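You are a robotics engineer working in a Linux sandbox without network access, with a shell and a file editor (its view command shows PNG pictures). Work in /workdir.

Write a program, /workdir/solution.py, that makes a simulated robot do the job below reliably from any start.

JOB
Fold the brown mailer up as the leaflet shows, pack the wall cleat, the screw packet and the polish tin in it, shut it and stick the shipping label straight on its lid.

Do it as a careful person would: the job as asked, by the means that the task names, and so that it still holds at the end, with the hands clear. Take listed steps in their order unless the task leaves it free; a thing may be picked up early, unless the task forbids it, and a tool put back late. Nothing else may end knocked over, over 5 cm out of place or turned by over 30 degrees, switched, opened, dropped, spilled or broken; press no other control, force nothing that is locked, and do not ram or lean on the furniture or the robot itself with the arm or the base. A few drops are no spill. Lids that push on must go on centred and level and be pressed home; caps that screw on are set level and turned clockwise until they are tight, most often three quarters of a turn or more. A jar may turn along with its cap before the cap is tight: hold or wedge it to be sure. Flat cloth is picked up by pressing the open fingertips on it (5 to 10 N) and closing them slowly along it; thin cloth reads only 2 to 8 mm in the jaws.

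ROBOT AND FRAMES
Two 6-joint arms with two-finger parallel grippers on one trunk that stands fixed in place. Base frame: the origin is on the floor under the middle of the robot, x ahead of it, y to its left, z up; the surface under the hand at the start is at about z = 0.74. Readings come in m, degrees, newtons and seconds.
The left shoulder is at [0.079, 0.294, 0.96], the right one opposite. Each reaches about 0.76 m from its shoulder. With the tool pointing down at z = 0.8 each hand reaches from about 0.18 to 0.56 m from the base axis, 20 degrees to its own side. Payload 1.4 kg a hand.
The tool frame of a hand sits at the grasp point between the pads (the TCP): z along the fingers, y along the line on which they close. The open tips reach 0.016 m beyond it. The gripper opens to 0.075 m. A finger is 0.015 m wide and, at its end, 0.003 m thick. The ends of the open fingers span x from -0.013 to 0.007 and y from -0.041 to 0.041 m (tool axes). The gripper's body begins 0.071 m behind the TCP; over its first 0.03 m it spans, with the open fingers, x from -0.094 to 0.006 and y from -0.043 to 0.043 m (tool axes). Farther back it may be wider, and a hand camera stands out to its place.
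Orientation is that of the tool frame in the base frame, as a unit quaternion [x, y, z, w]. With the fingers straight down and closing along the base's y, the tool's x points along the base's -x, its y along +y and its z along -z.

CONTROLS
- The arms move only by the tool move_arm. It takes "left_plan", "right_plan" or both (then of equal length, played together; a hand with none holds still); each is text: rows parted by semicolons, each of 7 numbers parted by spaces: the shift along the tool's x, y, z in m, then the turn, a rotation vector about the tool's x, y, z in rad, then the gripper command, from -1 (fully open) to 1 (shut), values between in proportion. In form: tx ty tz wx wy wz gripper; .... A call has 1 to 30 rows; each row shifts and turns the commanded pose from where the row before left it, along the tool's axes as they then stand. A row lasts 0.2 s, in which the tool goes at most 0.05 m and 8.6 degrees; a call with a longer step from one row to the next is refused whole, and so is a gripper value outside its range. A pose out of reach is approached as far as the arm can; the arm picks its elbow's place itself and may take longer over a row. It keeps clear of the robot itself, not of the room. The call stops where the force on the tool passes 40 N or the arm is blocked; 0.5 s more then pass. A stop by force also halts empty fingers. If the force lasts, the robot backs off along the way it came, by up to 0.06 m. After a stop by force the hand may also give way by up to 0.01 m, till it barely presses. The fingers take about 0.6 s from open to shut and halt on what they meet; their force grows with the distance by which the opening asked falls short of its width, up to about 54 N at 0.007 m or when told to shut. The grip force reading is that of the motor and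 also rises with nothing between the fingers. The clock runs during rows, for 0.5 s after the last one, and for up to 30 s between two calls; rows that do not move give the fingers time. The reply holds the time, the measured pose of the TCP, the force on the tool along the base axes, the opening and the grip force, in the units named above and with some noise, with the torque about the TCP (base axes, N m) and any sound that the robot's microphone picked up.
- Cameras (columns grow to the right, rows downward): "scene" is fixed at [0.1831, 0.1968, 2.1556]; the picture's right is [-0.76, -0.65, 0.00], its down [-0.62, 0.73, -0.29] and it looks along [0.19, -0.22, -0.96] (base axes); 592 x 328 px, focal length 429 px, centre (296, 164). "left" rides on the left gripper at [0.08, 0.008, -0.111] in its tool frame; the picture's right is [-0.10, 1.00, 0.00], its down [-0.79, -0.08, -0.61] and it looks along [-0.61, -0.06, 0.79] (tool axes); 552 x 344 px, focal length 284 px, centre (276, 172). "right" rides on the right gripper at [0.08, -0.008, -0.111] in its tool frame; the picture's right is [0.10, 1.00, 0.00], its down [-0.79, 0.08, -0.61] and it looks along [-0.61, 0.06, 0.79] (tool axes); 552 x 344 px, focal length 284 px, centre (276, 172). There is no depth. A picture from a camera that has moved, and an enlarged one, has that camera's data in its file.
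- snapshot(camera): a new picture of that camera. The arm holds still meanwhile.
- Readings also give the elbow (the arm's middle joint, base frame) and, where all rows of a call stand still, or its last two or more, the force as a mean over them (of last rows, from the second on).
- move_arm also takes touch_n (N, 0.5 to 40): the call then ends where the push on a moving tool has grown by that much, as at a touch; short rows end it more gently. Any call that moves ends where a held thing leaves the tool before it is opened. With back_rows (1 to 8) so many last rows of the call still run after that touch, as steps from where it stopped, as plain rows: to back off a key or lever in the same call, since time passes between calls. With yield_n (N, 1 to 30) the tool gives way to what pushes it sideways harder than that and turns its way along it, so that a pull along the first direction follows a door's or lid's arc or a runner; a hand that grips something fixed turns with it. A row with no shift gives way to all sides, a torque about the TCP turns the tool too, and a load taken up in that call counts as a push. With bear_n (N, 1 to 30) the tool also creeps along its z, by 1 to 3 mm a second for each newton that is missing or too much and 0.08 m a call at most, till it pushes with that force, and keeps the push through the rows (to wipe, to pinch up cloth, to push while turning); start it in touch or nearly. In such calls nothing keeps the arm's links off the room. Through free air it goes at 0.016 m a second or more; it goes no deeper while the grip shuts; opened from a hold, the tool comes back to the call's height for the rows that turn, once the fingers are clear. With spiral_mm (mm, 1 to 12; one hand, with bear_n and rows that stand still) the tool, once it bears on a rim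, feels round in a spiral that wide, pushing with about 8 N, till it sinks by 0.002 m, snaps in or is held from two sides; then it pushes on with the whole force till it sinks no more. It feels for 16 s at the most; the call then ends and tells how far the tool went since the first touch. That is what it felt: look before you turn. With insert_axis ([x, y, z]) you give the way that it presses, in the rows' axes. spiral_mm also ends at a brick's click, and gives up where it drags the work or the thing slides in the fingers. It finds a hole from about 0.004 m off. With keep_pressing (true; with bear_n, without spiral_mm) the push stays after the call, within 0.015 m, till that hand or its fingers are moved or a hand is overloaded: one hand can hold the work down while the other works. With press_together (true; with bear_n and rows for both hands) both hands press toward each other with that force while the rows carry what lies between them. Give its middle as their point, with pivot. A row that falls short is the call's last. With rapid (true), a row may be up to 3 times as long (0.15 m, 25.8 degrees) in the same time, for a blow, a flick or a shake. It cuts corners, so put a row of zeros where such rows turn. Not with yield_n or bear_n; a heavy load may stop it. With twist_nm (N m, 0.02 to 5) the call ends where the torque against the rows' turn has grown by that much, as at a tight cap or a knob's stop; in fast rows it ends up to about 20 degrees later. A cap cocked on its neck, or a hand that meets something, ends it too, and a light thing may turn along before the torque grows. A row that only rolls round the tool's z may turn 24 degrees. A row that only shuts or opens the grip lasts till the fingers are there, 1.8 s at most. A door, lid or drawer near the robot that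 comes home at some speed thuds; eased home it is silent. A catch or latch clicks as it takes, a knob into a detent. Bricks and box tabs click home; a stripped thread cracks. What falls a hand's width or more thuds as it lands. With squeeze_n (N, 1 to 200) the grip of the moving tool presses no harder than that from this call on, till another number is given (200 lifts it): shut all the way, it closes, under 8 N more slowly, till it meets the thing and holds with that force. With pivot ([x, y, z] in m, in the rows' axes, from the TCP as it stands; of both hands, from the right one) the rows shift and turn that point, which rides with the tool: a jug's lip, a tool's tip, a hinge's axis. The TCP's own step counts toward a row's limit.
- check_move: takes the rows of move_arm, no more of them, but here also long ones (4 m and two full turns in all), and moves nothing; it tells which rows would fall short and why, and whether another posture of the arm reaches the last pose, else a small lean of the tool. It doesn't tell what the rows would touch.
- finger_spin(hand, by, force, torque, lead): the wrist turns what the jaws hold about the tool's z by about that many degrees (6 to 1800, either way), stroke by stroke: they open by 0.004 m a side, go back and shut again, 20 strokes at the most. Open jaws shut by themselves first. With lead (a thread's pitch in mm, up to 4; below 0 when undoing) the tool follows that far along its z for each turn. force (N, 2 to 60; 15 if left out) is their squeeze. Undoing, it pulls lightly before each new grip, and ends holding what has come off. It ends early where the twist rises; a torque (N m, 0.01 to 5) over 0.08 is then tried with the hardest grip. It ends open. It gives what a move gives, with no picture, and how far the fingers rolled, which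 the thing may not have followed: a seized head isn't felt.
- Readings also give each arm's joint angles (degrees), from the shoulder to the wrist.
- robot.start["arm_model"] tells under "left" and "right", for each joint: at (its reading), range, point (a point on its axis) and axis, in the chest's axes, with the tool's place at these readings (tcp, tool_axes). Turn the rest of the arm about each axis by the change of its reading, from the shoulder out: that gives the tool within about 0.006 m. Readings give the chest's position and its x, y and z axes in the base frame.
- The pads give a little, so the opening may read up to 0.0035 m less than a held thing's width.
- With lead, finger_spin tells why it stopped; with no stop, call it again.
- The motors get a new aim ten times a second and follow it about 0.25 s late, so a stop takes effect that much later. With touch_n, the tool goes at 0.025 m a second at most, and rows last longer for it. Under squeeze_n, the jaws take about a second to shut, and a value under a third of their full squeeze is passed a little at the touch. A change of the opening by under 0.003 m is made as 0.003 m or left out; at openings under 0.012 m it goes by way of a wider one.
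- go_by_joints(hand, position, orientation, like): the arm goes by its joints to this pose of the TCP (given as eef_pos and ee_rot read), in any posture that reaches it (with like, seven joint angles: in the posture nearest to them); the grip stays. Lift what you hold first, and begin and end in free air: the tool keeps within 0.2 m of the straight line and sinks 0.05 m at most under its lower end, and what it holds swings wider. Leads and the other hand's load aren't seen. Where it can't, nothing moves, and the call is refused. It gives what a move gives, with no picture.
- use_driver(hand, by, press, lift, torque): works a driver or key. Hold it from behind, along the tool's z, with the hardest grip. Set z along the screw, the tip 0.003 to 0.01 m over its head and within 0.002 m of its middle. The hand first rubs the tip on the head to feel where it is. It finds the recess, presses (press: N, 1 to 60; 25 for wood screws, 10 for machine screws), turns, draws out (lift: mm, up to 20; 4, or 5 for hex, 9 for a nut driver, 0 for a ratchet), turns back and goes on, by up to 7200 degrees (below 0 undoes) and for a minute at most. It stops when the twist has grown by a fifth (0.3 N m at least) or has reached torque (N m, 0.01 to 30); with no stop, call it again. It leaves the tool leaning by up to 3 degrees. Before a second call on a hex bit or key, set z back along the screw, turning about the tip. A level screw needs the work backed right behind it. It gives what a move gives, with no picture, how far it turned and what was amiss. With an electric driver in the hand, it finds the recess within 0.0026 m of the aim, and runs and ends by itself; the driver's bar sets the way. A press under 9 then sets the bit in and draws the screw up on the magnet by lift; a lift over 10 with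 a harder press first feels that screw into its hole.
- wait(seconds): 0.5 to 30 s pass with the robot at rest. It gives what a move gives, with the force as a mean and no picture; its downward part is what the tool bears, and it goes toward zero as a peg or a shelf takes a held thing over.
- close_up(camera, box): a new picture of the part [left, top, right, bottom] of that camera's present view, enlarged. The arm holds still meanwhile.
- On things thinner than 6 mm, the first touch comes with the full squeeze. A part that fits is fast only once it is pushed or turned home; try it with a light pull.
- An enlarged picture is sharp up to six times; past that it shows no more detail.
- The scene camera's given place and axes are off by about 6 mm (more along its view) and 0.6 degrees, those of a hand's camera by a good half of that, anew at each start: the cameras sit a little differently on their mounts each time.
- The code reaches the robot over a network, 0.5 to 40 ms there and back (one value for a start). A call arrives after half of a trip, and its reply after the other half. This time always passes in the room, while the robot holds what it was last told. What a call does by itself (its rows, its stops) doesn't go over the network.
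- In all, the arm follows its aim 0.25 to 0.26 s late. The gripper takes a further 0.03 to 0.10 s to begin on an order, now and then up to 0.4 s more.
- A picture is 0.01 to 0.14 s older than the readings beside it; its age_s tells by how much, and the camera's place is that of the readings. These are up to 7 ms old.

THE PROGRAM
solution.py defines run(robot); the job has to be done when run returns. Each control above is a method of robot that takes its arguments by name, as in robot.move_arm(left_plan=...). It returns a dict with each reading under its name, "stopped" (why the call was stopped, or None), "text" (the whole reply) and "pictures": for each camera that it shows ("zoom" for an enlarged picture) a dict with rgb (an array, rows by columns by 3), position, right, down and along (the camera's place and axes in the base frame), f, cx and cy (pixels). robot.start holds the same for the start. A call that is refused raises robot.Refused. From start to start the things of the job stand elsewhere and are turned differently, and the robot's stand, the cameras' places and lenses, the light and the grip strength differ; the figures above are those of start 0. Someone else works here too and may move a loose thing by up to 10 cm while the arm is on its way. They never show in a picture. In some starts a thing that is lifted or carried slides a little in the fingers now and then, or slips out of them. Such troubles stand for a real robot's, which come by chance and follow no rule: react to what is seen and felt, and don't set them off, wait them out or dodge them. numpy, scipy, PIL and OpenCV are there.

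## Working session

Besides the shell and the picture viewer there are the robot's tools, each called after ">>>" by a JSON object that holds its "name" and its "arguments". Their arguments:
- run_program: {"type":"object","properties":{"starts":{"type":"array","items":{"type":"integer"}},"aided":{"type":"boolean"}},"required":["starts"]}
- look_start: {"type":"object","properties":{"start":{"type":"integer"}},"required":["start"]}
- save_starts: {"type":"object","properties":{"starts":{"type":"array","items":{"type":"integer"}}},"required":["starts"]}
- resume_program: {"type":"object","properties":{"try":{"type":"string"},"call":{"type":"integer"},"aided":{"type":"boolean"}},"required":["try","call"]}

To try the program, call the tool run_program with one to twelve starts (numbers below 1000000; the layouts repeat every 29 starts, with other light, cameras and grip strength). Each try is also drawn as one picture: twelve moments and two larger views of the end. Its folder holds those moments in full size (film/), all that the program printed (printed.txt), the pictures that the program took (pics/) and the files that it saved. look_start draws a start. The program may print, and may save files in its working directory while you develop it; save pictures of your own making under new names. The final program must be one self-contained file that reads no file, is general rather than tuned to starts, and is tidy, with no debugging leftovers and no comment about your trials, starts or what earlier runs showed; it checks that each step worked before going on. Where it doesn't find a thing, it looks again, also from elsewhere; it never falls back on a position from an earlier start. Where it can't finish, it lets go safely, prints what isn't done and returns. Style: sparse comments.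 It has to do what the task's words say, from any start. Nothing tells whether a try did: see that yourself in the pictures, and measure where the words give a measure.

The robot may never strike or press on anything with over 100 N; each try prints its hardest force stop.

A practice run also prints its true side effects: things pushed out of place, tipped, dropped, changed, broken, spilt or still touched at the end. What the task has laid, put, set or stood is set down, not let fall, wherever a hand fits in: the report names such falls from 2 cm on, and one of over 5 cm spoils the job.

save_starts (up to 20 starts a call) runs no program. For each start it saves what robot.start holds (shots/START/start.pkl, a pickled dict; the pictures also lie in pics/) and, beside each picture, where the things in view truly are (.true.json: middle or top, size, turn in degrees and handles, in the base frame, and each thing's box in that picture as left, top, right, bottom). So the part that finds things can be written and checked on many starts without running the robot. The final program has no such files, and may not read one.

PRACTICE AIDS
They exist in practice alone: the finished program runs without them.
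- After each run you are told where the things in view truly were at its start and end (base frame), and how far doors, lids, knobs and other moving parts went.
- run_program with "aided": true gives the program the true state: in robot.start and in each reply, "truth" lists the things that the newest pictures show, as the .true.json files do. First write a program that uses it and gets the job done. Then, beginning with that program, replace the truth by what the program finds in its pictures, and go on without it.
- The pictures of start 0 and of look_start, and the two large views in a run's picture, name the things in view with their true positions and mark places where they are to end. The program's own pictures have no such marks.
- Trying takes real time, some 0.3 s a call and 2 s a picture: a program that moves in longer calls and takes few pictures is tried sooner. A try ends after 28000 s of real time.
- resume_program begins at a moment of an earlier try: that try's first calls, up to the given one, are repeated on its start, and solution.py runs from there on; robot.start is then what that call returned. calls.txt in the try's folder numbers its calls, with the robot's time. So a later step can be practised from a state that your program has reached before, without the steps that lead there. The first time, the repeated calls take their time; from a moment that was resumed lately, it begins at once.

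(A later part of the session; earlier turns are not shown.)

```bash
cd /workdir && cat src/c_mailer.py src/e_rig.py
```

```text
# ---------------------------------------------------------------- the mailer's shape

CARD = 3 * MM


def both_sides(half):
    return half + [(-x, y) for x, y in half[::-1]]


def blank_panels():
    """name: (parent, hinge point, hinge axis, outline). x runs to the right, y to the lid; mm."""
    panels = {
        'floor': (None, (0, 0), (1, 0), both_sides([(103.3, -65.6), (103.3, 65.6)])),
        'front': ('floor', (0, -65.6), (-1, 0), both_sides([(100.4, -134.3), (100.4, -65.6)])),
        'back': ('floor', (0, 65.6), (1, 0), both_sides([(100.4, 65.6), (100.4, 134.5)])),
        'lid': ('back', (0, 134.5), (1, 0), both_sides([(92.4, 134.5), (92.4, 262.4)])),
        'tuck': ('lid', (0, 262.4), (1, 0), both_sides(
            [(87.5, 262.4), (87.5, 303), (85.8, 311.5), (81, 318.8), (74, 323.7), (65.5, 325.4)])),
    }
    ear = [(100.4, 69), (157.5, 69), (161.5, 73), (161.5, 117), (137, 130.4), (100.4, 132.7)]
    sided = {
        'outer': ('floor', 103.3, [(103.3, -66.8), (172.4, -66.8), (172.4, 66.8), (103.3, 66.8)]),
        'top': ('outer', 172.4, [(172.4, -62.6), (179.1, -62.4), (179.1, 62.4), (172.4, 62.6)]),
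        'inner': ('top', 179.1, [(179.1, -62.4), (246.4, -60), (246.4, -48), (249.4, -46), (249.4, -24),
                                 (246.4, -22), (246.4, 22), (249.4, 24), (249.4, 46), (246.4, 48),
                                 (246.4, 60), (179.1, 62.4)]),
        'back ear': ('back', 100.4, ear),
        'front ear': ('front', 100.4, [(x, -y) for x, y in ear[::-1]]),
        'wing': ('lid', 92.4, [(92.4, 138), (103, 139.8), (112, 143.5), (121, 149.8), (130, 158.5), (138, 168.5),
                               (145, 179.5), (152, 191.5), (152, 234.8), (92.4, 255.5)]),
    }
    for name, (parent, x, outline) in sided.items():
        for hand in HANDS:
            s = -SIDE[hand]
            panels[f'{hand} {name}'] = (f'{hand} {parent}' if parent in sided else parent, (s * x, 0), (0, -s),
                                        [(s * u, v) for u, v in outline][::s])
    return {name: (parent, vec(*point, 1.5) * MM, vec(*axis, 0), np.array(outline, float) * MM)
            for name, (parent, point, axis, outline) in panels.items()}


PANELS = blank_panels()
NAMES = list(PANELS)
FORMED = {'front': 88, 'back': 89} | {f'{hand} {part}': angle for hand in HANDS for part, angle in (
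    ('front ear', 90), ('back ear', 90), ('outer', 90), ('top', 80), ('inner', 100))}


def inside(outline, points):
    """Which of the 2-D points lie within a polygon."""
    a, b = outline, np.roll(outline, -1, 0)
    x, y = points[..., 0, None], points[..., 1, None]
    spans = (a[:, 1] > y) != (b[:, 1] > y)
    cross = a[:, 0] + (y - a[:, 1]) * (b[:, 0] - a[:, 0]) / (b[:, 1] - a[:, 1] + 1e-12)
    return (spans & (x < cross)).sum(-1) % 2 == 1


def distance_to(outline, points):
    """How far 2-D points lie outside a polygon."""
    a, d = outline, np.roll(outline, -1, 0) - outline
    t = np.clip(((points[:, None] - a) * d).sum(-1) / (d * d).sum(-1), 0, 1)
    return np.linalg.norm(points[:, None] - a - t[..., None] * d, axis=-1).min(1) * ~inside(outline, points)


def rim_samples(step=4 * MM):
    """Points on the cut edges: panel index, place and outward normal in the flat blank."""
    index, places, normals = [], [], []
    for k, name in enumerate(NAMES):
        outline = PANELS[name][3]
        for a, b in zip(outline, np.roll(outline, -1, 0)):
            if norm(b - a) < 5 * MM:
                continue
            count, along = max(1, int(norm(b - a) / step)), unit(b - a)
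            for t in (np.arange(count) + 0.5) / count:
                index.append(k)
                places.append(np.r_[a + t * (b - a), CARD / 2])
                normals.append((along[1], -along[0], 0))
    return np.array(index), np.array(places), np.array(normals)


RIM_PANEL, RIM, RIM_OUT = rim_samples()


class Mailer:
    """Where the mailer's floor lies and how far each panel is folded (degrees)."""

    def __init__(self, place, angles=None):
        self.place = place
        self.angles = dict.fromkeys(NAMES, 0.0) | (angles or {})

    def folded(self, angles):
        return Mailer(self.place, self.angles | angles)

    def frames(self):
        frames = {}
        for name, (parent, point, axis, _) in PANELS.items():
            frames[name] = frames[parent] @ about(point, axis, self.angles[name]) if parent else self.place
        return frames

    def corners(self):
        return {name: apply(frame, flat(PANELS[name][3], CARD / 2)) for name, frame in self.frames().items()}

    def at(self, x, y, z=0.0, panel='floor'):
        frame = self.place if panel == 'floor' else self.frames()[panel]
        return apply(frame, vec(x, y, z) * MM)

    def way(self, x, y, z=0.0):
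        return self.place[:3, :3] @ vec(x, y, z)

    def clearance(self, centres, radii):
        """The least room between spheres and the panels that stand up."""
        least = np.inf
        for name, frame in self.frames().items():
            if frame[2, 2] < 0.95:
                p = apply(inv(frame), centres)
                least = min(least, (np.hypot(distance_to(PANELS[name][3], p[:, :2]), p[:, 2] - CARD / 2) - radii).min())
        return least - CARD / 2

    def hidden(self, eye, points, frames, but=None):
        """Which points have card between them and the eye."""
        covered = np.zeros(len(points), bool)
        for k, name in enumerate(NAMES):
            back = inv(frames[name])
            e, p = apply(back, eye), apply(back, points)
            t = (CARD / 2 - e[2]) / (p[:, 2] - e[2] + 1e-12)
            before = (t > 0) & ((1 - t) * np.linalg.norm(p - e, axis=1) > 2 * MM)
            if but is not None:
                before &= but != k
            covered[before] |= inside(PANELS[name][3], (e + t[:, None] * (p - e))[before, :2])
        return covered


# ---------------------------------------------------------------- moving

DOWN = axes(-EZ, -EX)


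def leaning(yaw, lean):
    """Hand axes with the fingers leaning toward a heading, closing level and across it."""
    return turn(EZ, yaw) @ turn(EY, -lean) @ DOWN


def grip_for(width):
    return float(np.clip(1 - 2 * width / JAW, -1, 1))


class Rig:
    """The robot in calibrated coordinates."""

    def __init__(self, robot):
        self.robot, self.reply = robot, robot.start
        self.arm = {hand: Arm(hand, robot.start) for hand in HANDS}
        self.aim = {hand: self.read(hand) for hand in HANDS}
        self.grip = dict.fromkeys(HANDS, -1.0)
        self.bench, self.laden, self.clicks, self.halted = None, False, 0, set()
        pictures = robot.start['pictures']
        self.gain = {camera: balance(picture['rgb']) for camera, picture in pictures.items()}
        self.scene = View(pictures['scene'])
        for hand in HANDS:
            self.arm[hand].camera = inv(self.read(hand)) @ View(pictures[hand]).given

    def read(self, hand):
        return pose(Rotation.from_quat(self.reply[hand + '_ee_rot']).as_matrix(), self.reply[hand + '_eef_pos'])

    def where(self, hand):
        return self.arm[hand].to_true(self.read(hand))

    def goal(self, hand):
        return self.arm[hand].to_true(self.aim[hand])

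    def force(self, hand):
        return np.array(self.reply.get(hand + '_mean force', self.reply[hand + '_contact_force']))

    def width(self, hand):
        return self.reply[hand + '_grip_width']

    def ease(self, hand, T, mailer=None, jaw=JAW):
        """The least of a hand's room to the things about it (mm) and to its joints' ends."""
        arm = self.arm[hand]
        centres, radii = arm.spheres(T, jaw)
        radii = radii - (np.linalg.norm(centres - T[:3, 3], axis=1) < 0.025 + jaw / 2) * 8 * MM
        trunk = np.maximum(centres[:, 0] - 0.162, centres[:, 2] - 0.862)
        rooms = [(trunk - radii).min(), (centres[:, 2] - radii - TABLE)[2 * len(FINGER):].min()]
        rooms += [thing.clearance(centres, radii) for thing in (mailer, self.bench) if thing]
        return min(min(rooms) / MM, 3 * arm.room(T))

    def move(self, paths, step=0.04, swing=7.5, rest=0, **options):
        """Plays lists of poses, or of (pose, jaw width), one list for each hand."""
        tracks = {hand: [] for hand in paths}
        last = {hand: self.goal(hand) for hand in paths}
        for k in range(max(map(len, paths.values()))):
            legs, count = {}, 1
            for hand, path in paths.items():
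                target = path[min(k, len(path) - 1)]
                if isinstance(target, tuple):
                    target, self.grip[hand] = target[0], grip_for(target[1])
                d = gap(last[hand], target)
                count = max(count, int(np.ceil(max(norm(d[:3]) / step, np.degrees(norm(d[3:])) / swing) - 1e-3)))
                legs[hand] = target
            for hand, target in legs.items():
                tracks[hand] += [(self.arm[hand].to_read(blend(last[hand], target, (i + 1) / count)), self.grip[hand])
                                 for i in range(count)]
                last[hand] = target
        for track in tracks.values():
            track += track[-1:] * rest
        self.play(tracks, **options)

    def play(self, tracks, **options):
        while any(tracks.values()):
            plans, aim = {}, dict(self.aim)
            for hand, track in tracks.items():
                rows = []
                for target, grip in track[:30]:
                    d = gap(aim[hand], target)
                    d *= min(1, 0.0495 / (norm(d[:3]) + 1e-9), 0.149 / (norm(d[3:]) + 1e-9))
                    rows.append(' '.join(f'{v:.6f}' for v in (*d, grip)))
                    aim[hand] = aim[hand] @ nudge(d)
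                plans[hand + '_plan'] = ';'.join(rows)
            try:
                self.reply = self.robot.move_arm(**plans, **options)
            except self.robot.Refused as refusal:
                raise Trouble(f'a move was refused: {refusal}') from None
            self.aim, done = aim, 30
            self.clicks += self.reply['text'].count('click')
            stopped = self.reply['stopped'] or 'out of reach' in self.reply['text'] and 'a pose was out of reach'
            if stopped:
                self.aim |= {hand: self.read(hand) for hand in tracks}
                self.halted |= set(tracks)
                slipped = re.search(r'row (\d+).*left the tool', stopped)
                if self.laden or not slipped:
                    raise Trouble(stopped)
                done = int(slipped[1])
            for track in tracks.values():
                del track[:done]

    def anchor(self):
        """After a stop the commanded pose is known only roughly; a move by the joints sets it anew."""
        for hand in sorted(self.halted):
            T = self.aim[hand]
            try:
                self.reply = self.robot.go_by_joints(hand=hand, position=T[:3, 3].tolist(), like=list(self.reply[hand + '_joint angles']),
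                                                     orientation=Rotation.from_matrix(T[:3, :3]).as_quat().tolist())
            except self.robot.Refused:
                continue
            self.halted.remove(hand)

    def go(self, hand, *path, **options):
        self.move({hand: list(path)}, **options)

    def pause(self, seconds):
        self.reply = self.robot.wait(seconds=seconds)

    def look(self, camera, box=None):
        if box is None:
            picture = self.robot.snapshot(camera=camera)['pictures'][camera]
        else:
            picture = self.robot.close_up(camera=camera, box=[int(v) for v in box])['pictures']['zoom']
        if self.gain[camera] is None:
            self.gain[camera] = balance(picture['rgb'])
        view = View(picture, self.gain[camera])
        if camera == 'scene':
            view.T = self.scene.T
        else:
            arm = self.arm[camera]
            view.read = view.given @ inv(arm.camera)
            view.hand = arm.to_true(view.read)
            view.T = view.hand @ arm.camera @ arm.mount
        return view

    def zoom(self, points, margin=0.02):
        """An enlarged picture of the scene camera that holds these points."""
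        pixels = self.scene.project(points)
        pad = margin * self.scene.f / norm(np.mean(points, 0) - self.scene.T[:3, 3])
        size = self.scene.size
        half = size / 2 * np.clip(((np.ptp(pixels, axis=0) + 2 * pad) / size).max(), 1 / 6, 1)
        middle = np.clip((pixels.min(0) + pixels.max(0)) / 2, half, size - half)
        return self.look('scene', np.r_[middle - half, middle + half])



def parked(hand):
    return tool(turn(EZ, SIDE[hand] * 5) @ DOWN, (0.27, SIDE[hand] * 0.32, 0.96))


def apart(rig, left, right):
    """The room between the two arms at these poses (mm)."""
    (a, r), (b, s) = rig.arm['left'].spheres(left, 0), rig.arm['right'].spheres(right, 0.01)
    return (np.linalg.norm(a[:, None] - b, axis=2) - r[:, None] - s).min() / MM


def settle(rig, hand, T, jaw, tolerance=2 * MM):
    """Brings the fingertips to T; returns the shift that makes up for the joints' sag."""
    extra = np.zeros(3)
    for _ in range(3):
        rig.go(hand, (shifted(T, extra), jaw), step=0.015, rest=1)
        short = apply(T, TIP) - apply(rig.where(hand), TIP)
        if norm(short) < tolerance:
            break
        extra += 0.8 * short
    return extra


def travel(rig, hand, target, mailer=None, jaw=None):
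    """Goes to a pose by the roomiest of a few ways, turning as the joints would."""
    arm, start = rig.arm[hand], rig.goal(hand)
    a, b, shift = arm.inverse(start)[0], arm.inverse(target)[0], target[:3, 3] - start[:3, 3]
    shares = np.linspace(0, 1, 3 + int(max(norm(shift) / 0.03, np.degrees(np.abs(b - a)).max() / 6.5)))[1:]
    line = [pose(arm.forward(a + t * (b - a))[:3, :3], start[:3, 3] + t * shift) for t in shares[:-1]]
    best = (-np.inf, None)
    for z, (x, y) in itertools.product((0, 0.05), ((0, 0), (0, 0.05), (-0.05, 0.1), (-0.08, 0), (0.05, 0))):
        way = [shifted(T, np.sin(np.pi * t) * vec(x, arm.side * y, z)) for T, t in zip(line, shares)]
        least = min(rig.ease(hand, T, mailer) for T in way)
        if least > best[0] + 3:
            best = (least, way)
        if least > 30:
            break
    dbg_travel(hand, best[0])
    rig.go(hand, *[T if jaw is None else (T, jaw) for T in best[1] + [target]], rest=1)


def free_hands(rig, mailer):
    """Opens the fingers a little, backs them out of whatever they were at and brings the hands home."""
    rig.laden = False
    for hand in HANDS:
        for way in (-rig.where(hand)[:3, 2] * 0.06, EZ * 0.06, EZ * 0.1):
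            T = rig.where(hand)
            if norm(T[:3, 3] - parked(hand)[:3, 3]) < 0.02:
                break
            try:
                rig.go(hand, (T, min(rig.width(hand) + 0.014, JAW)), rest=2, squeeze_n=200)
                rig.go(hand, shifted(T, way), step=0.012)
                travel(rig, hand, parked(hand), mailer, JAW)
            except Trouble:
                continue


def observe(rig, mailer, *free):
    """Looks where the mailer lies now and how the named panels stand."""
    def fit(guess):
        view = rig.zoom(np.vstack([rim_points(guess), rim_points(guess.folded(dict.fromkeys(free[:1], 0)))]))
        seen, share = refit([view], guess, free)
        for name in free:
            angle = fold_angle(view, seen, name, seen.angles[name] + np.arange(-100, 41, 5))
            if abs(angle - seen.angles[name]) > 20:
                seen, share = max((seen, share), refit([view], seen.folded({name: angle}), free), key=lambda found: found[1])
        return seen, share

    seen, share = fit(mailer)
    if share < 0.45:
        guess, _ = find_mailer(rig.look('scene'), mailer, range(-180, 180, 3))
        seen, share = max((seen, share), fit(guess), key=lambda found: found[1])
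    dbg_seen(rig, seen, share, free)
    if share < 0.25:
        raise Trouble('the mailer does not look as it should')
    return seen
```

```bash
cd /workdir && cat src/g_fold.py
```

```text
# ---------------------------------------------------------------- folding

SETTING = 9  # seconds that a crease is held for it to keep most of its fold


class Side:
    """One hand's view of the mailer, in mm: u points from the middle to the hand's side, y to the lid, z up."""

    def __init__(self, rig, mailer, hand):
        self.rig, self.mailer, self.hand, self.s = rig, mailer, hand, -SIDE[hand]

    def at(self, u, y, z, panel='floor'):
        return self.mailer.at(self.s * u, y, z, panel)

    def facing(self, inward=0, away=0, yaw=0):
        """Hand axes: the fingers point inward and away by these angles; at yaw 0 they close along u."""
        R = turn(EY, self.s * inward) @ turn(EX, away) @ turn(EZ, self.s * yaw) @ axes(-EZ, -EY)
        return self.mailer.place[:3, :3] @ R

    def tip(self, R, u, y, z, out=0):
        """The pose with the fingertips' middle, or the point out mm toward the outer finger, at a place."""
        return tool(R, self.at(u, y, z), TIP + EY * SIDE[self.hand] * out * MM)

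    def go(self, *path, **options):
        self.rig.go(self.hand, *path, **options)


def hold_down(side, R, u, y, z=2, force=16):
    rig, hand = side.rig, side.hand
    side.go((side.tip(R, u, y + 12, 105 + z), 0), side.tip(R, u, y + 8, 40 + z), rest=1)
    T = side.tip(R, u, y, z)
    side.go(side.tip(R, u, y, 12 + z), T, step=0.012, rest=1)
    asked = force - 5
    for _ in range(3):
        side.go(rig.arm[hand].pushing(T, -EZ * asked), step=0.004, rest=2)
        missing = force + 2 - rig.force(hand)[2]
        if abs(missing) < 3:
            break
        asked += 0.7 * missing
    dbg('held', side)


class Flap:
    """A panel that lies flat, worked by one hand's outer finger. r is measured outward from its hinge."""

    def __init__(self, side, hinge, out, length, away=0):
        self.side, self.hinge, self.out, self.length, self.away = side, vec(*hinge), vec(*out), length, away

    def finger(self, r, z, lean, jaw, push=(0, 0)):
        side = self.side
        if self.out[0]:
            R, offset = side.facing(lean, self.away), jaw / 2
        else:
            R, offset = side.facing(10, lean, 88), -jaw / 2
        T = side.tip(R, *(self.hinge + r * self.out), z, offset)
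        force = side.mailer.way(*(-push[0] * self.out * (side.s, 1)), push[1])
        return side.rig.arm[side.hand].pushing(T, force), jaw * MM

    def catch(self):
        """Lifts the free edge with the finger's pad, far enough for it to stay off the table."""
        side, rig, L = self.side, self.side.rig, self.length
        side.go(self.finger(L + 7, 40, 12, 60), rest=1)
        low = -8 + self.away / 6
        side.go(self.finger(L + 7, 4, 12, 60), self.finger(L + 7, low, 12, 60), step=0.012, rest=1)
        dbg('down', side)
        side.go(self.finger(L, low, 12, 60, (8, 0)), step=0.01)
        side.go(self.finger(L, low + 20, 12, 60, (8, 0)), step=0.001)
        dbg('edge', side)
        side.go(*[self.finger(L * cosd(a), L * sind(a) - 4, 12, np.interp(a, (30, 60), (60, 36)),
                              (np.interp(a, (10, 50), (8, 4)), 0)) for a in range(20, 71, 10)], step=0.006)
        dbg('lifted', side)
        side.go(self.finger(L - 5, L - 5, 12, 50), self.finger(L + 12, 45, 12, 60), self.finger(L + 8, 4, 12, 60),
                step=0.015, rest=1)
        dbg('out', side)

    def sweep(self, start, end, grasp=15):
        """Carries the lifted edge on round the hinge."""
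        path = []
        for a in np.linspace(start, end, 13):
            lean, jaw = np.interp(a, (20, 80), (12, 36)), np.interp(a, (30, 70), (60, 34))
            slope = max(a, 90 - lean)
            r, z = self.length * vec(cosd(a), sind(a)) - grasp * vec(cosd(slope), sind(slope))
            down = max(a - 80, 0)
            path.append(self.finger(r, max(z, 4), lean, jaw, 4 * vec(cosd(down), -sind(down))))
        self.side.go(*path, step=0.008, rest=1)
        dbg('swept', self.side)

    def flatten(self):
        r = 22 - self.length
        self.side.go(self.finger(r, 16, 36, 34, (1, -5)), self.finger(r, 9, 36, 34, (0, -12)), step=0.008, rest=2)
        dbg('flat', self.side)
        self.side.go(self.finger(r + 3, 22, 36, 34))

    def leave(self):
        r = 22 - self.length
        self.side.go(self.finger(r + 20, 55, 36, 34), self.finger(r + 55, 90, 25, 34), step=0.02)
        dbg('free', self.side)


def lift_off(side):
    """Takes a holding finger off the floor, away from the front wall."""
    T = side.rig.where(side.hand)
    side.go(*[shifted(T, side.mailer.way(0, y, z) * MM) for y, z in ((0, 10), (12, 20), (14, 60), (10, 110))],
            step=0.015)
    side.go(parked(side.hand))


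def withdraw(rig, *hands):
    rig.move({hand: [shifted(rig.goal(hand), EZ * 0.07), parked(hand)] for hand in hands})


def crease_back_ear(rig, mailer, hand):
    side, other = Side(rig, mailer, hand), Side(rig, mailer, OTHER[hand])
    hold_down(other, other.facing(8, 5), 42, 96)
    ear = Flap(side, (100.4, 96), (1, 0), 61)
    ear.catch()
    ear.sweep(20, 140)
    ear.flatten()
    ear.leave()
    withdraw(rig, *HANDS)


def on_ear(side, wall, pitch, spot, dz=0):
    """The pose that holds the standing back ear at a spot (mm along the wall, mm off it)."""
    y, z = turn(EZ, wall)[:2, :2] @ spot
    return side.tip(side.facing(0, pitch), 100, 65.6 + y, 1.5 + z + dz)


def expect_layers(side, layers, what):
    if not -2 < side.rig.width(side.hand) / MM - 3 * layers < 3:
        raise Trouble(f'the {side.hand} hand has not got {what}')


def pinch_ear(side, wall, spot, pitch=0):
    side.go((on_ear(side, wall, pitch, spot, 55), 0.035), rest=1)
    side.go(on_ear(side, wall, pitch, spot), step=0.02, rest=1)
    side.go((on_ear(side, wall, pitch, spot), 0), rest=4)
    expect_layers(side, 1, 'the back ear')


def swing_back_wall(side, taken, start, end, spot):
    side.go(*[on_ear(side, a, a - taken, spot, -2.5 * min(1, (a - taken) / 20))
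              for a in np.linspace(start, end, 7)[1:]], step=0.008, rest=1)


def let_go(side, jaw=0.025, back=0.07):
    T = side.rig.goal(side.hand)
    side.go((T, jaw), rest=2)
    side.go(shifted(T, -T[:3, 2] * back), step=0.025)


def slide(rig, mailer, place, *hands):
    shift = place @ inv(mailer.place)
    rig.move({hand: [shift @ rig.goal(hand)] for hand in hands}, step=0.012, swing=3, rest=1)
    mailer.place = place


def crease_back_wall(rig, mailer, place):
    """Also draws the blank to a place while both hands hold it."""
    right, left = Side(rig, mailer, 'right'), Side(rig, mailer, 'left')
    start = mailer.angles['back']
    pinch_ear(right, start, (11, 40))
    swing_back_wall(right, start, start, 48, (11, 40))
    pinch_ear(left, 48, (30, 38))
    slide(rig, mailer, place @ pose(None, vec(-6, -19, 0) * MM), *HANDS)  # the swings push the blank on by this much
    let_go(right)
    right.go(parked('right'))
    swing_back_wall(left, 48, 48, 94, (30, 38))
    rig.pause(SETTING)
    dbg('94', left)
    swing_back_wall(left, 48, 94, 50, (30, 38))
    let_go(left)
    left.go(parked('left'))


def draw_blank(rig, mailer, place):
    side = Side(rig, mailer, 'right')
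    pinch_ear(side, mailer.angles['back'], (30, 38))
    slide(rig, mailer, place, 'right')
    let_go(side)
    side.go(parked('right'))


def crease_front_wall(rig, mailer):
    side, other = Side(rig, mailer, 'right'), Side(rig, mailer, 'left')
    hold_down(other, other.facing(14, -10, 78), 35, 38, force=21)
    wall = Flap(side, (28, -65.6), (0, -1), 68.7)
    wall.catch()
    wall.sweep(20, 147)
    rig.pause(SETTING)
    dbg('set', side)
    wall.leave()
    withdraw(rig, *HANDS)


def crease_front_ear(rig, mailer, hand):
    side, other = Side(rig, mailer, hand), Side(rig, mailer, OTHER[hand])
    hold_down(other, other.facing(4, 2), 50, -55)
    frame = mailer.folded({'front': 89}).frames()['front']
    R = frame[:3, :3] @ turn(EZ, side.s * 20) @ axes(EY, side.s * EX)

    def jaws(u, far, near, y=-103, push=(0, 0)):
        T = tool(R, apply(frame, vec(side.s * u, y, (far + near) / 2) * MM))
        return rig.arm[hand].pushing(T, frame[:3, :3] @ vec(side.s * push[0], 0, push[1])), (far - near) * MM

    side.go(jaws(150, -22, -42, -150), rest=1)
    side.go(jaws(150, -22, -42), step=0.02, rest=1)
    dbg('behind', side)
    side.go(jaws(151, 12, -20, push=(0, 2)), jaws(139, 28, -18, push=(-1.5, 1)), jaws(120, 38, -14, push=(-2.5, 0)), step=0.008, rest=1)
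    dbg('90', side)
    side.go(jaws(102, 42, -5, push=(-2.5, 0)), jaws(88, 38, 0, push=(-2, 0)), jaws(80, 28, 0, push=(-1.5, 0)), jaws(72, 20, 0), step=0.008, rest=1)
    dbg('150', side)
    side.go(jaws(72, 4, 4), rest=5, squeeze_n=18)
    dbg('shut', side)
    expect_layers(side, 2.3, 'the front ear flat on its wall')
    side.go(jaws(72, 22, 0), rest=1, squeeze_n=200)
    dbg('open', side)
    side.go(jaws(76, 34, 0, -120), jaws(84, 36, -2, -145), jaws(100, 40, -10, -165), step=0.012)
    dbg('free', side)
    side.go(parked(hand))
    lift_off(other)


def roll_side_wall(rig, mailer, hand):
    side, other = Side(rig, mailer, hand), Side(rig, mailer, OTHER[hand])
    level = rig.goal(other.hand)

    def far(u, z, lean, away, jaw=0, push=(0, 0)):
        T = side.tip(side.facing(lean, away), u, -8, z, -jaw / 2)
        return rig.arm[hand].pushing(T, mailer.way(side.s * push[0], 0, push[1])), jaw * MM

    def spot(outer, inner, d=50):
        half = (outer + inner) / 2
        return (vec(103.3, 1.5) + 69.1 * vec(cosd(outer), sind(outer)) + 6.7 * vec(cosd(half), sind(half))
                + d * vec(cosd(inner), sind(inner)) + 4 * vec(sind(inner), -cosd(inner)))

    side.go(far(262, 90, 32, 10))
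    side.go(far(262, 10, 32, 10), step=0.02)
    other.go(about(other.at(103, 0, 0), mailer.way(0, other.s), 7) @ level, swing=2, rest=1)
    dbg('tilted', side)
    side.go(far(232, 10, 32, 10), step=0.01, rest=1)
    dbg('under', side)
    other.go(level, swing=2, rest=1)

    def rolled(outer, inner, d, lean, away, jaw, force=2):
        return far(*spot(outer, inner, d), lean, away, jaw, force * vec(-sind(inner), min(cosd(inner), 0)))

    side.go(far(218, 28, 32, 12, push=(-1, 0)), rolled(35, 60, 48, 32, 16, 20), rolled(55, 80, 42, 32, 20, 40),
            rolled(75, 102, 38, 28, 25, 60), rolled(92, 125, 38, 22, 27, 72), step=0.008, rest=1)
    dbg('90', side)
    side.go(rolled(92, 150, 38, 16, 27, 72, 3), rolled(92, 170, 38, 13, 27, 72, 3), step=0.008, rest=1)
    dbg('168', side)
    side.go(rolled(90, 190, 38, 10, 27, 66, 4), rolled(90, 210, 42, 5, 27, 58, 4), rolled(90, 228, 50, 0, 27, 52, 4),
            step=0.008, rest=1)
    dbg('228', side)
    side.go(far(75, 26, 0, 27, 42), far(88, 24, 0, 27, 22), step=0.008, rest=1)
    dbg('250', side)
    clicks = rig.clicks
    for z in (27, 32, 36):
        side.go(far(94, z, 0, 27, 22), far(100, z, 0, 27, 0), rest=5, squeeze_n=200)
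        dbg('shut', side)
        if rig.width(hand) < 0.012:
            side.go(far(100, z, 0, 27, 0), rest=1, squeeze_n=12)
            side.go(far(100, 12, 0, 27, 0), step=0.002, rest=1)  # the pads draw the tabs into their slots
            dbg('drag', side)
        if rig.clicks > clicks:
            break
        side.go((rig.goal(hand), 0.02), rest=2)
    else:
        raise Trouble(f'the tabs of the {hand} wall do not click home')
    side.go(shifted(rig.where(hand), EZ * MM), rest=2, squeeze_n=200)
    dbg('hold', side)


def astride(side, panel, u, y, far, near, lean, push=(0, 0)):
    """Pose and jaw width for fingers that lie along a standing panel, far and near mm inside of its outer face."""
    frame = side.mailer.frames()[panel]
    down = 1 if panel == 'front' else -1
    R = frame[:3, :3] @ turn(EZ, side.s * down * lean) @ axes(down * EY, side.s * EX)
    T = tool(R, apply(frame, vec(side.s * u, y, (far + near) / 2) * MM))
    return side.rig.arm[side.hand].pushing(T, frame[:3, :3] @ vec(side.s * push[0], 0, push[1])), (far - near) * MM


def crease_wing(rig, mailer, hand):
    side, other = Side(rig, mailer, hand), Side(rig, mailer, OTHER[hand])
    other.go(astride(other, 'lid', 120, 335, 24, -21, 50))
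    other.go(astride(other, 'lid', 55, 280, 24, -21, 50), step=0.02, rest=1)
    other.go(astride(other, 'lid', 55, 280, 1.5, 1.5, 50), rest=4)
    dbg('held', other)
    expect_layers(other, 1, 'the lid')

    def jaws(u, far, near, y=205, push=(0, 0)):
        return astride(side, 'lid', u, y, far, near, 60, push)

    side.go(jaws(190, -15, -35, 240))
    side.go(jaws(140, -15, -35), step=0.02, rest=1)
    dbg('behind', side)
    side.go(jaws(141, 12, -20, push=(0, 2)), jaws(131, 28, -18, push=(-1.5, 1)), jaws(112, 38, -14, push=(-2.5, 0)), step=0.008, rest=1)
    dbg('90', side)
    side.go(jaws(94, 42, -6, push=(-3, 0)), jaws(80, 38, -2, push=(-2.5, 0)), jaws(72, 28, -2, push=(-1.5, 0)), jaws(62, 20, -2), step=0.008, rest=1)
    dbg('150', side)
    side.go(jaws(62, 4, 4), rest=8, squeeze_n=25)
    dbg('shut', side)
    expect_layers(side, 2, 'the wing flat on the lid')
    side.go(jaws(62, 24, -4), rest=1, squeeze_n=200)
    side.go(jaws(80, 42, -6), jaws(105, 48, -8, 215), jaws(160, 48, -8, 245), step=0.012)
    dbg('free', side)
    side.go(parked(hand))
    let_go(other, 0.04, 0.085)
    other.go(parked(other.hand))


def grip_wall(side):
    R = side.facing(0, 27)
    side.go((side.tip(R, 100, -40, 110), 0.04))
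    side.go(side.tip(R, 100, -8, 35), step=0.02, rest=1)
    side.go((side.tip(R, 100, -8, 35), 0), rest=4)
    expect_layers(side, 3, 'the side wall')
```

```bash
cd /workdir && cat src/h_pack.py src/i_shut.py src/d_xlabel.py
```

```text
# ---------------------------------------------------------------- sliding, carrying and packing

SURE = 0.75  # how well a shape must fit for an item to count as found
PRESSES = ((15, 0), (27, 0), (39, 0), (39, 90))  # lean and roll; leaning more, the pads would not touch
BERTHS = {'wall cleat': (0, 36, 90, 21), 'screw packet': (-44, -14, 90, 0), 'polish tin': (38, -25, 0, 0)}


def following(rig, hand, points, mailer):
    """The longest run of poses, all leaning alike, that puts a hand's shut fingers on these points; and its merit."""
    best = ([], 0)
    for yaw, (lean, roll) in itertools.product((-20, -50, 10), PRESSES):
        poses = [tool(leaning(SIDE[hand] * yaw, lean) @ turn(EZ, SIDE[hand] * roll), point, CORNER) for point in points]
        rooms = list(itertools.takewhile(lambda room: room > 7, (rig.ease(hand, T, mailer, 0) for T in poses)))
        merit = min(rooms + [36]) / 12 - lean / 30 - abs(roll) / 90
        if len(rooms) + merit > len(best[0]) + best[1]:
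            best = (poses[:len(rooms)], merit)
    return best


def shove(rig, route, holds, mailer=None, force=4):
    """Presses fingertips on a thing and slides it along as much of a route as they can follow.

    Each of the holds names a spot on the thing for one hand or for both; the best one is used."""
    best = (-np.inf, None)
    for hold in holds:
        paths, merits = zip(*[following(rig, hand, [apply(T, spot) for T in route], mailer) for hand, spot in hold.items()])
        stages = list(itertools.takewhile(lambda poses: len(poses) == 1 or apart(rig, *poses) > 30, zip(*paths)))
        score = len(stages) + min(merits) - (100 * norm(hold['left'][:2]) if len(hold) == 1 else 0)
        if len(stages) > 1 and score > best[0]:
            best = (score, dict(zip(hold, zip(*stages))))
    paths = best[1]
    if paths is None:
        raise Trouble('no hand reaches the thing to slide it')

    def dragging(hand, A, B):
        way = unit(B[:3, 3] - A[:3, 3] - EZ * 0.2 * MM)
        return shifted(rig.arm[hand].pushing(shifted(B, way * 5 * MM), force * (0.9 * way - EZ), CORNER), EZ * extra[hand][2])

    extra = {}
    for hand, path in paths.items():
        travel(rig, hand, shifted(path[0], EZ * 0.04), mailer, 0)
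        extra[hand] = settle(rig, hand, shifted(path[0], EZ * 0.008), 0)
    rig.move({hand: [shifted(T, extra[hand]) for T in (path[0], rig.arm[hand].pushing(path[0], -EZ * force, CORNER))]
              for hand, path in paths.items()}, step=0.005, rest=1)
    dbg_note('shove', len(paths['left']), len(route), *[((apply(rig.where(h), TIP) - apply(p[0], TIP)) * 1000, rig.force(h), round(np.degrees(np.arccos(-p[0][2, 2]))), extra[h] * 1000) for h, p in paths.items()])
    rig.move({hand: [dragging(hand, A, B) for A, B in zip(path, path[1:])] for hand, path in paths.items()}, step=0.011, rest=1)
    dbg_note('  end', *[((apply(rig.where(h), TIP) - apply(p[-1], TIP)) * 1000, rig.force(h)) for h, p in paths.items()], route[len(paths['left']) - 1][:2, 3] * 1000, heading(route[len(paths['left']) - 1]))
    rig.move({hand: [shifted(rig.where(hand), EZ * 0.06)] for hand in paths}, step=0.015)
    for hand in paths:
        travel(rig, hand, parked(hand), mailer, JAW)


def two_holds(middle, reach, angles):
    return [{hand: middle + SIDE[hand] * reach * vec(cosd(a), sind(a), 0) for hand in HANDS} for a in angles]


def move_box(rig, mailer, place):
    side = Side(rig, mailer, 'right')
    grip_wall(side)
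    slide(rig, mailer, place, 'right')
    let_go(side, 0.04, 0.085)
    side.go(parked('right'))


def locate_items(rig, names, mailer):
    """Finds items from above or with the left hand's camera, which moves on while one stays hidden."""
    bench, missing = rig.bench, list(names)
    for aside in (vec(0, 0, 0), vec(-0.01, -0.14, 0.01), vec(0.07, 0.04, 0), vec(-0.06, 0.02, 0)):
        travel(rig, 'left', shifted(parked('left'), aside), mailer, JAW)
        views = [rig.look('left'), rig.look('scene')]
        for name in list(missing):
            place, fit = max((find_item(view, name, bench) for view in views), key=lambda found: found[1])
            dbg_item(rig, name, place, fit)
            if fit > SURE:
                bench.items[name] = place
                missing.remove(name)
        if not missing:
            return
    raise Trouble(f'the {missing[0]} is not to be seen')


def pick(rig, name, T, mailer):
    """Grips an item with the left hand, whose pose T is set right by a last look and returned."""
    arm, width, place = rig.arm['left'], ITEMS[name][0] * MM, rig.bench.items[name]
    travel(rig, 'left', shifted(T, EZ * 0.07 + T[:3, 0] * 0.025), mailer, JAW)
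    seen, fit = find_item(rig.look('left'), name, rig.bench)
    dbg_item(rig, name, seen, fit)
    if fit < SURE or norm(seen[:3, 3] - place[:3, 3]) > 0.015:
        raise Trouble(f'the {name} is no longer where it was')
    twist = 0 if name == 'polish tin' else wrap(heading(seen) - heading(place), 180)
    T = tool(turn(EZ, twist) @ T[:3, :3], seen[:3, 3] + EZ * MM)
    rig.go('left', (shifted(T, EZ * 0.025), width + 0.02), step=0.02, rest=1)
    rig.go('left', arm.pushing(T, -EZ * 2), step=0.008, rest=1)
    dbg_note('low', (apply(rig.where('left'), TIP) - apply(T, TIP)) * 1000, rig.force('left'))
    if apply(rig.where('left'), TIP)[2] > TABLE + 0.008:
        raise Trouble(f'the fingers do not get down round the {name}')
    rig.go('left', (rig.goal('left'), 0), rest=6, squeeze_n=30)
    dbg_note('held', rig.width('left') * 1000)
    if not is_held(rig, name):
        raise Trouble(f'the {name} is not in the fingers')
    rig.laden = True
    return T


def is_held(rig, name):
    return rig.grip['left'] == 1 and abs(rig.width('left') / MM + 1 - ITEMS[name][0]) < 4


def set_down(rig, name, T, mailer):
    travel(rig, 'left', shifted(T, EZ * 0.035), mailer)
    extra = settle(rig, 'left', shifted(T, EZ * 0.012), 0, 3 * MM)
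    rig.go('left', shifted(T, extra + EZ * 2 * MM), step=0.005, rest=1)
    dbg_note('set', (apply(rig.where('left'), TIP) - apply(T, TIP)) * 1000, rig.force('left'))
    rig.laden = False
    rig.go('left', (rig.goal('left'), ITEMS[name][0] * MM + 0.016), rest=3, squeeze_n=200)
    rig.go('left', shifted(T, extra + EZ * 0.06), step=0.015)


def carry(rig, name, grasp, mailer, goal=None):
    """Takes an item to a place on the table or, with no place given, into the box; failing that, back."""
    T = pick(rig, name, grasp[0], mailer)
    try:
        rig.go('left', shifted(T, EZ * 0.01), shifted(T, EZ * 0.035), step=0.012)
        if goal is None:
            put_in(rig, mailer, name, grasp[1])
        else:
            set_down(rig, name, tool(leaning(heading(goal) - 90, grasp[1]), goal[:3, 3] + EZ * MM), mailer)
    except Trouble:
        if is_held(rig, name):
            rig.go('left', shifted(rig.where('left'), EZ * (0.03 if goal is not None else 0.09)), step=0.015)
            set_down(rig, name, T, mailer)
        raise


def rearrange(rig, mailer, name, grasp, goal):
    """Carries an item to a place or, with no grasp, drags it by some shifts."""
    dbg_note('stage', name, goal[:2, 3] * 1000 if grasp else goal[-1] * 1000)
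    if grasp:
        carry(rig, name, grasp, mailer, goal)
    else:
        route = [shifted(rig.bench.items[name], shift) for shift in [np.zeros(3)] + goal]
        spots = np.vstack([np.zeros(3), 0.7 * footprint(name, np.eye(4))[::2]]) + EZ * THICK
        shove(rig, route, [{'left': spot} for spot in spots], mailer)


def put_in(rig, mailer, name, lean):
    x, y, yaw, tilt = BERTHS[name]
    level = mailer.place[:3, :3] @ leaning(90 - yaw, lean)
    R = turn(mailer.way(1, 0), tilt) @ level
    width = ITEMS[name][0]

    def raised(z):
        return tool(R, mailer.at(x, y - z * np.tan(np.radians(tilt)), 3 + z + width / 2 * sind(tilt)))

    gate, rim = tool(level, mailer.at(-250, -20, 120)), shifted(raised(105), mailer.way(-70, -10) * MM)
    travel(rig, 'left', gate, mailer)
    rig.go('left', rim, raised(95), step=0.03, rest=1)
    extra = settle(rig, 'left', raised(28), 0)
    rig.go('left', shifted(raised(2), extra), step=0.007, rest=1)
    dbg_note('down', tipat(rig, mailer, 'left'), rig.force('left'), extra * 1000, rig.width('left') * 1000)
    rig.laden = False
    rig.go('left', (shifted(raised(2), extra), (width + 6 + tilt / 4) * MM), rest=3, squeeze_n=200)
    rig.go('left', shifted(raised(25), extra), step=0.01)
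    rig.go('left', raised(95), rim, gate, step=0.03)
    travel(rig, 'left', parked('left'), mailer, JAW)


def share_in_box(view, mailer, name):
    """How much of an item's face the camera sees on the box's floor."""
    step = 2 * MM
    floor = apply(mailer.place, grid((-0.095, -0.062), (0.095, 0.062), step, THICK))
    area = cv2.contourArea(np.float32(item_outline(name)[:, :2]))
    return view.sample(np.float32(item_mask(view, name)), view.project(floor), 0).sum() * step ** 2 / area


def is_packed(rig, mailer, name):
    """Looks into the box from above and, if the item does not show, with the left hand's camera."""
    share = share_in_box(rig.zoom(rim_points(mailer)[RIM_PANEL == 0], 0.04), mailer, name)
    dbg_note('in box', name, round(share, 2))
    return share > 0.3


# ---------------------------------------------------------------- shutting

def grip_front(side):
    R = side.facing(40, 0, 88)
    side.go((side.tip(R, 130, -75, 130), 0.04), side.tip(R, 85, -66, 95))
    side.go(side.tip(R, 50, -65.6, 45), step=0.02, rest=1)
    side.go((side.tip(R, 50, -65.6, 45), 0), rest=4)
    expect_layers(side, 1, 'the front wall')


def crease_tuck(rig, mailer):
    """Holds the tuck and swings the lid back under it, which folds it further than the wrist could."""
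    side, other = Side(rig, mailer, 'right'), Side(rig, mailer, 'left')
    grip_front(other)
    anchor = rig.goal('left')

    def pinch(lid, tuck, u=12, y=287, jaw=0):
        bent = Side(rig, mailer.folded({'lid': lid, 'tuck': tuck}), 'right')
        return astride(bent, 'tuck', u, y, 1.5 + jaw / 2, 1.5 - jaw / 2, 35)

    def bend(*stages):
        pushes = [mailer.way(0, cosd(lid), sind(lid)) * force for lid, _, force in stages]
        rig.move({'right': [rig.arm['right'].pushing(pinch(*stage[:2])[0], push) for stage, push in zip(stages, pushes)],
                  'left': [rig.arm['left'].pushing(anchor, -push) for push in pushes]}, step=0.01, swing=5, rest=1)
        dbl(stages[-1], side, other)

    start = mailer.angles['lid'], mailer.angles['tuck']
    side.go(pinch(*start, 55, 342, 45))
    side.go(pinch(*start, jaw=45), step=0.02, rest=1)
    side.go(pinch(*start), rest=4)
    expect_layers(side, 1, 'the tuck')
    bend((-5, 25, 0), (-12, 55, 1.5), (-22, 85, 2.5))
    bend((-35, 105, 3), (-45, 125, 3.5))
    bend((-52, 135, 4), (-57, 140, 4))
    rig.pause(SETTING)
    expect_layers(side, 1, 'the tuck')
    bend((-45, 127, 2), (-30, 110, 1), (-15, 95, 0), (-3, 84, -0.5))
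    rig.pause(4)
    side.go(pinch(-3, 84, jaw=22), rest=2)
    side.go(pinch(-3, 84, 55, 342, 22), step=0.02)
    let_go(other, 0.035, 0.07)
    rig.move({hand: [parked(hand)] for hand in HANDS})


def shut_lid(rig, mailer):
    """The left hand brings the lid down from behind; the right one blocks the box, then keeps the tuck in."""
    left, right = Side(rig, mailer, 'left'), Side(rig, mailer, 'right')
    extra = {hand: np.zeros(3) for hand in HANDS}
    held = {}

    def on_lid(lid, force, r=88):
        R = left.facing(np.interp(lid, (-20, 50), (32, 36)), np.interp(lid, (-20, 50), (8, -8)), 88)
        T = tool(R, mailer.folded({'lid': lid}).at(-10, 134.5 + r, -3, 'lid'))
        return T, mailer.way(0, -cosd(lid), -sind(lid)) * force

    def in_front(y, z, force=0, u=0):
        return right.tip(right.facing(3, 44, 88), u, y, z), mailer.way(0, force)

    def follow(**paths):
        """Plays the paths, then makes up for what the soft wrists give."""
        for _ in range(3):
            rig.move({hand: [shifted(rig.arm[hand].pushing(*stage), extra[hand]) for stage in path]
                      for hand, path in paths.items()}, step=0.008, rest=2)
            held.update({hand: path[-1] for hand, path in paths.items()})
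            off = {hand: apply(T, TIP) - apply(rig.where(hand), TIP) for hand, (T, _) in held.items()}
            if max(map(norm, off.values())) < 4 * MM:
                break
            for hand in held:
                extra[hand] += 0.8 * off[hand]
            paths = {hand: [stage] for hand, stage in held.items()}
        dbl('', right, left, extra)

    start = on_lid(-40, 0, 100)[0]
    rig.move({'left': [(shifted(start, mailer.way(-140, -20, 40) * MM), 0), shifted(start, EZ * 0.02), start],
              'right': [(in_front(-90, 130, u=160)[0], 0), in_front(-88, 90)[0], in_front(-77, 50, u=-8)[0]]}, rest=1)
    follow(left=[on_lid(-20, 0, 105), on_lid(0, 1, 105), on_lid(20, 1.5, 100), on_lid(35, 2, 94), on_lid(52, 2.5)],
           right=[in_front(-70, 47, 0, -8), in_front(-70, 47, 0.5, -8), in_front(-70, 47, 1.5, -8)])
    rig.pause(5)
    follow(right=[in_front(-80, 58), in_front(-95, 85), in_front(-95, 120), in_front(-72, 158)])
    follow(right=[in_front(-60, 135), in_front(-48, 112, 3)])
    follow(left=[on_lid(63, 3)], right=[in_front(-54, 92, 3)])
    follow(left=[on_lid(76, 3)], right=[in_front(-62, 85, 1.5)])
    right.go(in_front(-85, 105, u=45)[0], step=0.012)
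    left.go(*[shifted(rig.arm['left'].pushing(*on_lid(*stage)), extra['left']) for stage in ((83, 4), (92, 8))], step=0.006)
    withdraw(rig, 'right')
    rig.pause(SETTING)
    dbl('', right, left, extra)
    withdraw(rig, 'left')


LABEL = vec(92, 100) * MM
FEEDER = vec((-60, -31), (60, -31), (60, 91), (-60, 91)) * MM
FEEDER_TOP = TABLE + 0.075


def rectangle(size):
    return vec((-1, -1), (1, -1), (1, 1), (-1, 1)) * size / 2


def unprinted(view, at):
    """The picture's brightness with fine print at this place wiped out."""
    width = 2 * int(4 * MM * view.f / norm(at - view.T[:3, 3])) + 3
    return cv2.morphologyEx(view.light, cv2.MORPH_CLOSE, np.ones((width, width), np.uint8))


def find_label(view, bench):
    """Best match for a white, printed label on a dark feeder on the mat: its pose, with y into the feeder."""
    step, half = 3 * MM, 46
    low = vec(bench.front, bench.right) - half * step
    pixels = view.project(grid(low, vec(bench.back, (bench.left + bench.right) / 2) + half * step, step, FEEDER_TOP))
    light = np.log(view.sample(view.light, pixels, 60) + 10).astype(np.float32)
    white = cv2.morphologyEx(light, cv2.MORPH_CLOSE, np.ones((5, 5), np.uint8))
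    green = view.sample(view.green, pixels, 0) > 0.06
    grey = ~green & (view.sample(view.warm, pixels, 1) < 0.09)

    def mean(image, shape):
        return cv2.matchTemplate(np.float32(image), shape / shape.sum(), cv2.TM_CCORR)

    best = (-np.inf, None)
    for yaw in range(-134, -45, 4):
        label, body, both, around = (stencil(outlines, yaw, step, half) for outlines in (
            [rectangle(LABEL - 0.006)], [FEEDER * 0.95], [rectangle(LABEL + 0.008)], [FEEDER * 1.25]))
        rest = body * (1 - both)
        match = ((mean(white, label) - mean(white, rest)) * np.minimum(mean(white - light, label) / 0.08, 1)
                 * mean(grey, label) * mean(grey, rest) ** 2 * mean(green, around * (1 - body) * (1 - both)))
        _, score, _, spot = cv2.minMaxLoc(match)
        if score > best[0]:
            best = (score, pose(turn(EZ, yaw), (*(low + (vec(*spot) + half) * step), FEEDER_TOP)))
    return best[1]


def fit_label(views, start, sd, spans=(8, 4, 2, 1.5)):
    """Fits a flat label's pose to its edges (spans in mm); also the share of the edges that fit."""
    corners = flat(rectangle(LABEL))
    points = np.concatenate([np.linspace(a, b, 22)[1:-1] for a, b in zip(corners, np.roll(corners, -1, 0))])
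    out = np.repeat([-EY, EX, EY, -EX], 20, 0)
    images = [unprinted(view, start[:3, 3]) for view in views]
    x = np.zeros(6)
    for span in spans:
        T, found = start @ nudge(x * sd), []
        for view, image in zip(views, images):
            s = np.arange(-span - 1, span + 1.01, 0.25)
            line = view.sample(image, view.project(apply(T, points[:, None] + s[:, None] * MM * out[:, None])))
            drop = np.nan_to_num(line[:, :-8] - line[:, 8:]).clip(0)
            peak = (drop * (drop > 0.7 * drop.max(1)[:, None])) ** 2
            offset = peak @ s[4:-4] / (peak.sum(1) + 1e-9)
            ok = drop.max(1) > 0.1 * np.nan_to_num(line).max(1) + 1
            found.append((view, view.rays(view.project(apply(T, points + offset[:, None] * MM * out)))[ok], ok))

        def misfit(x):
            back, r = inv(start @ nudge(x * sd)), []
            for view, rays, ok in found:
                eye, d = apply(back, view.T[:3, 3]), rays @ back[:3, :3].T
                r.append(((eye - d * eye[2] / d[:, 2:] - points[ok]) * out[ok]).sum(1) / MM)
            return np.concatenate(r)

        x = least_squares(lambda x: np.r_[misfit(x) / (0.2 * span), x], x, loss='cauchy').x
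    return start @ nudge(x * sd), (np.abs(misfit(x)) < 1.2).sum() / len(points) / len(views)


class Bench:
    """The free part of the table, up to the leaflet's foot, and the label on its feeder."""

    def __init__(self, views):
        step, low = 5 * MM, vec(0.1, -0.95)
        ground = grid(low, (1.15, 0.75), step, TABLE)
        mat, paper = np.zeros(ground.shape[:2], bool), np.ones(ground.shape[:2], bool)
        for view in views:
            pixels = view.project(ground)
            mat |= view.sample(view.green, pixels, 0) > 0.07
            paper &= (view.sample(view.light, pixels, 0) > 1.35 * MAT.mean()) & (view.sample(view.warm, pixels, 1) < 0.08)
        mat = cv2.morphologyEx(np.uint8(mat), cv2.MORPH_OPEN, np.ones((3, 3), np.uint8))
        x, y = ground[..., 0], ground[..., 1]
        mat &= np.abs(y - (y * mat).sum() / (mat.sum() + 1)) < 0.65
        xs, ys = x[0, mat.sum(0) > 15], y[mat.sum(1) > 15, 0]
        if len(xs) < 50 or len(ys) < 50:
            raise Trouble('the table is not to be seen')
        self.front, self.right, self.left = xs[0], ys[0], ys[-1]
        paper &= (x > self.front + 0.35) & (x < xs[-1]) & (y > self.right + 0.02) & (y < self.left - 0.02)
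        count, parts, stats, _ = cv2.connectedComponentsWithStats(np.uint8(paper))
        self.back = x[parts == 1 + stats[1:, cv2.CC_STAT_AREA].argmax()].min() if count > 1 else xs[-1]
        self.label, self.items = None, {}

    def holds(self, place):
        return self.front - 0.02 < place[0, 3] < self.back + 0.2 and self.right < place[1, 3] < self.left + 0.02

    def clearance(self, centres, radii):
        """The least room between spheres and the feeder, the leaflet and what stands on either side of the table."""
        x, y, z = centres.T
        rooms = [self.back + 0.35 * (z - TABLE) - x, y - self.right + 0.025,
                 np.max([self.left + 0.05 - y, self.front - 0.02 - x, z - np.where(x > 0.55, 1.0, 0.89)], 0)]
        if self.label is not None:
            p = apply(inv(self.label), centres)
            rooms.append(np.hypot(distance_to(FEEDER, p[:, :2]), p[:, 2].clip(0)))
        return (np.min(rooms, 0) - radii).min()
```

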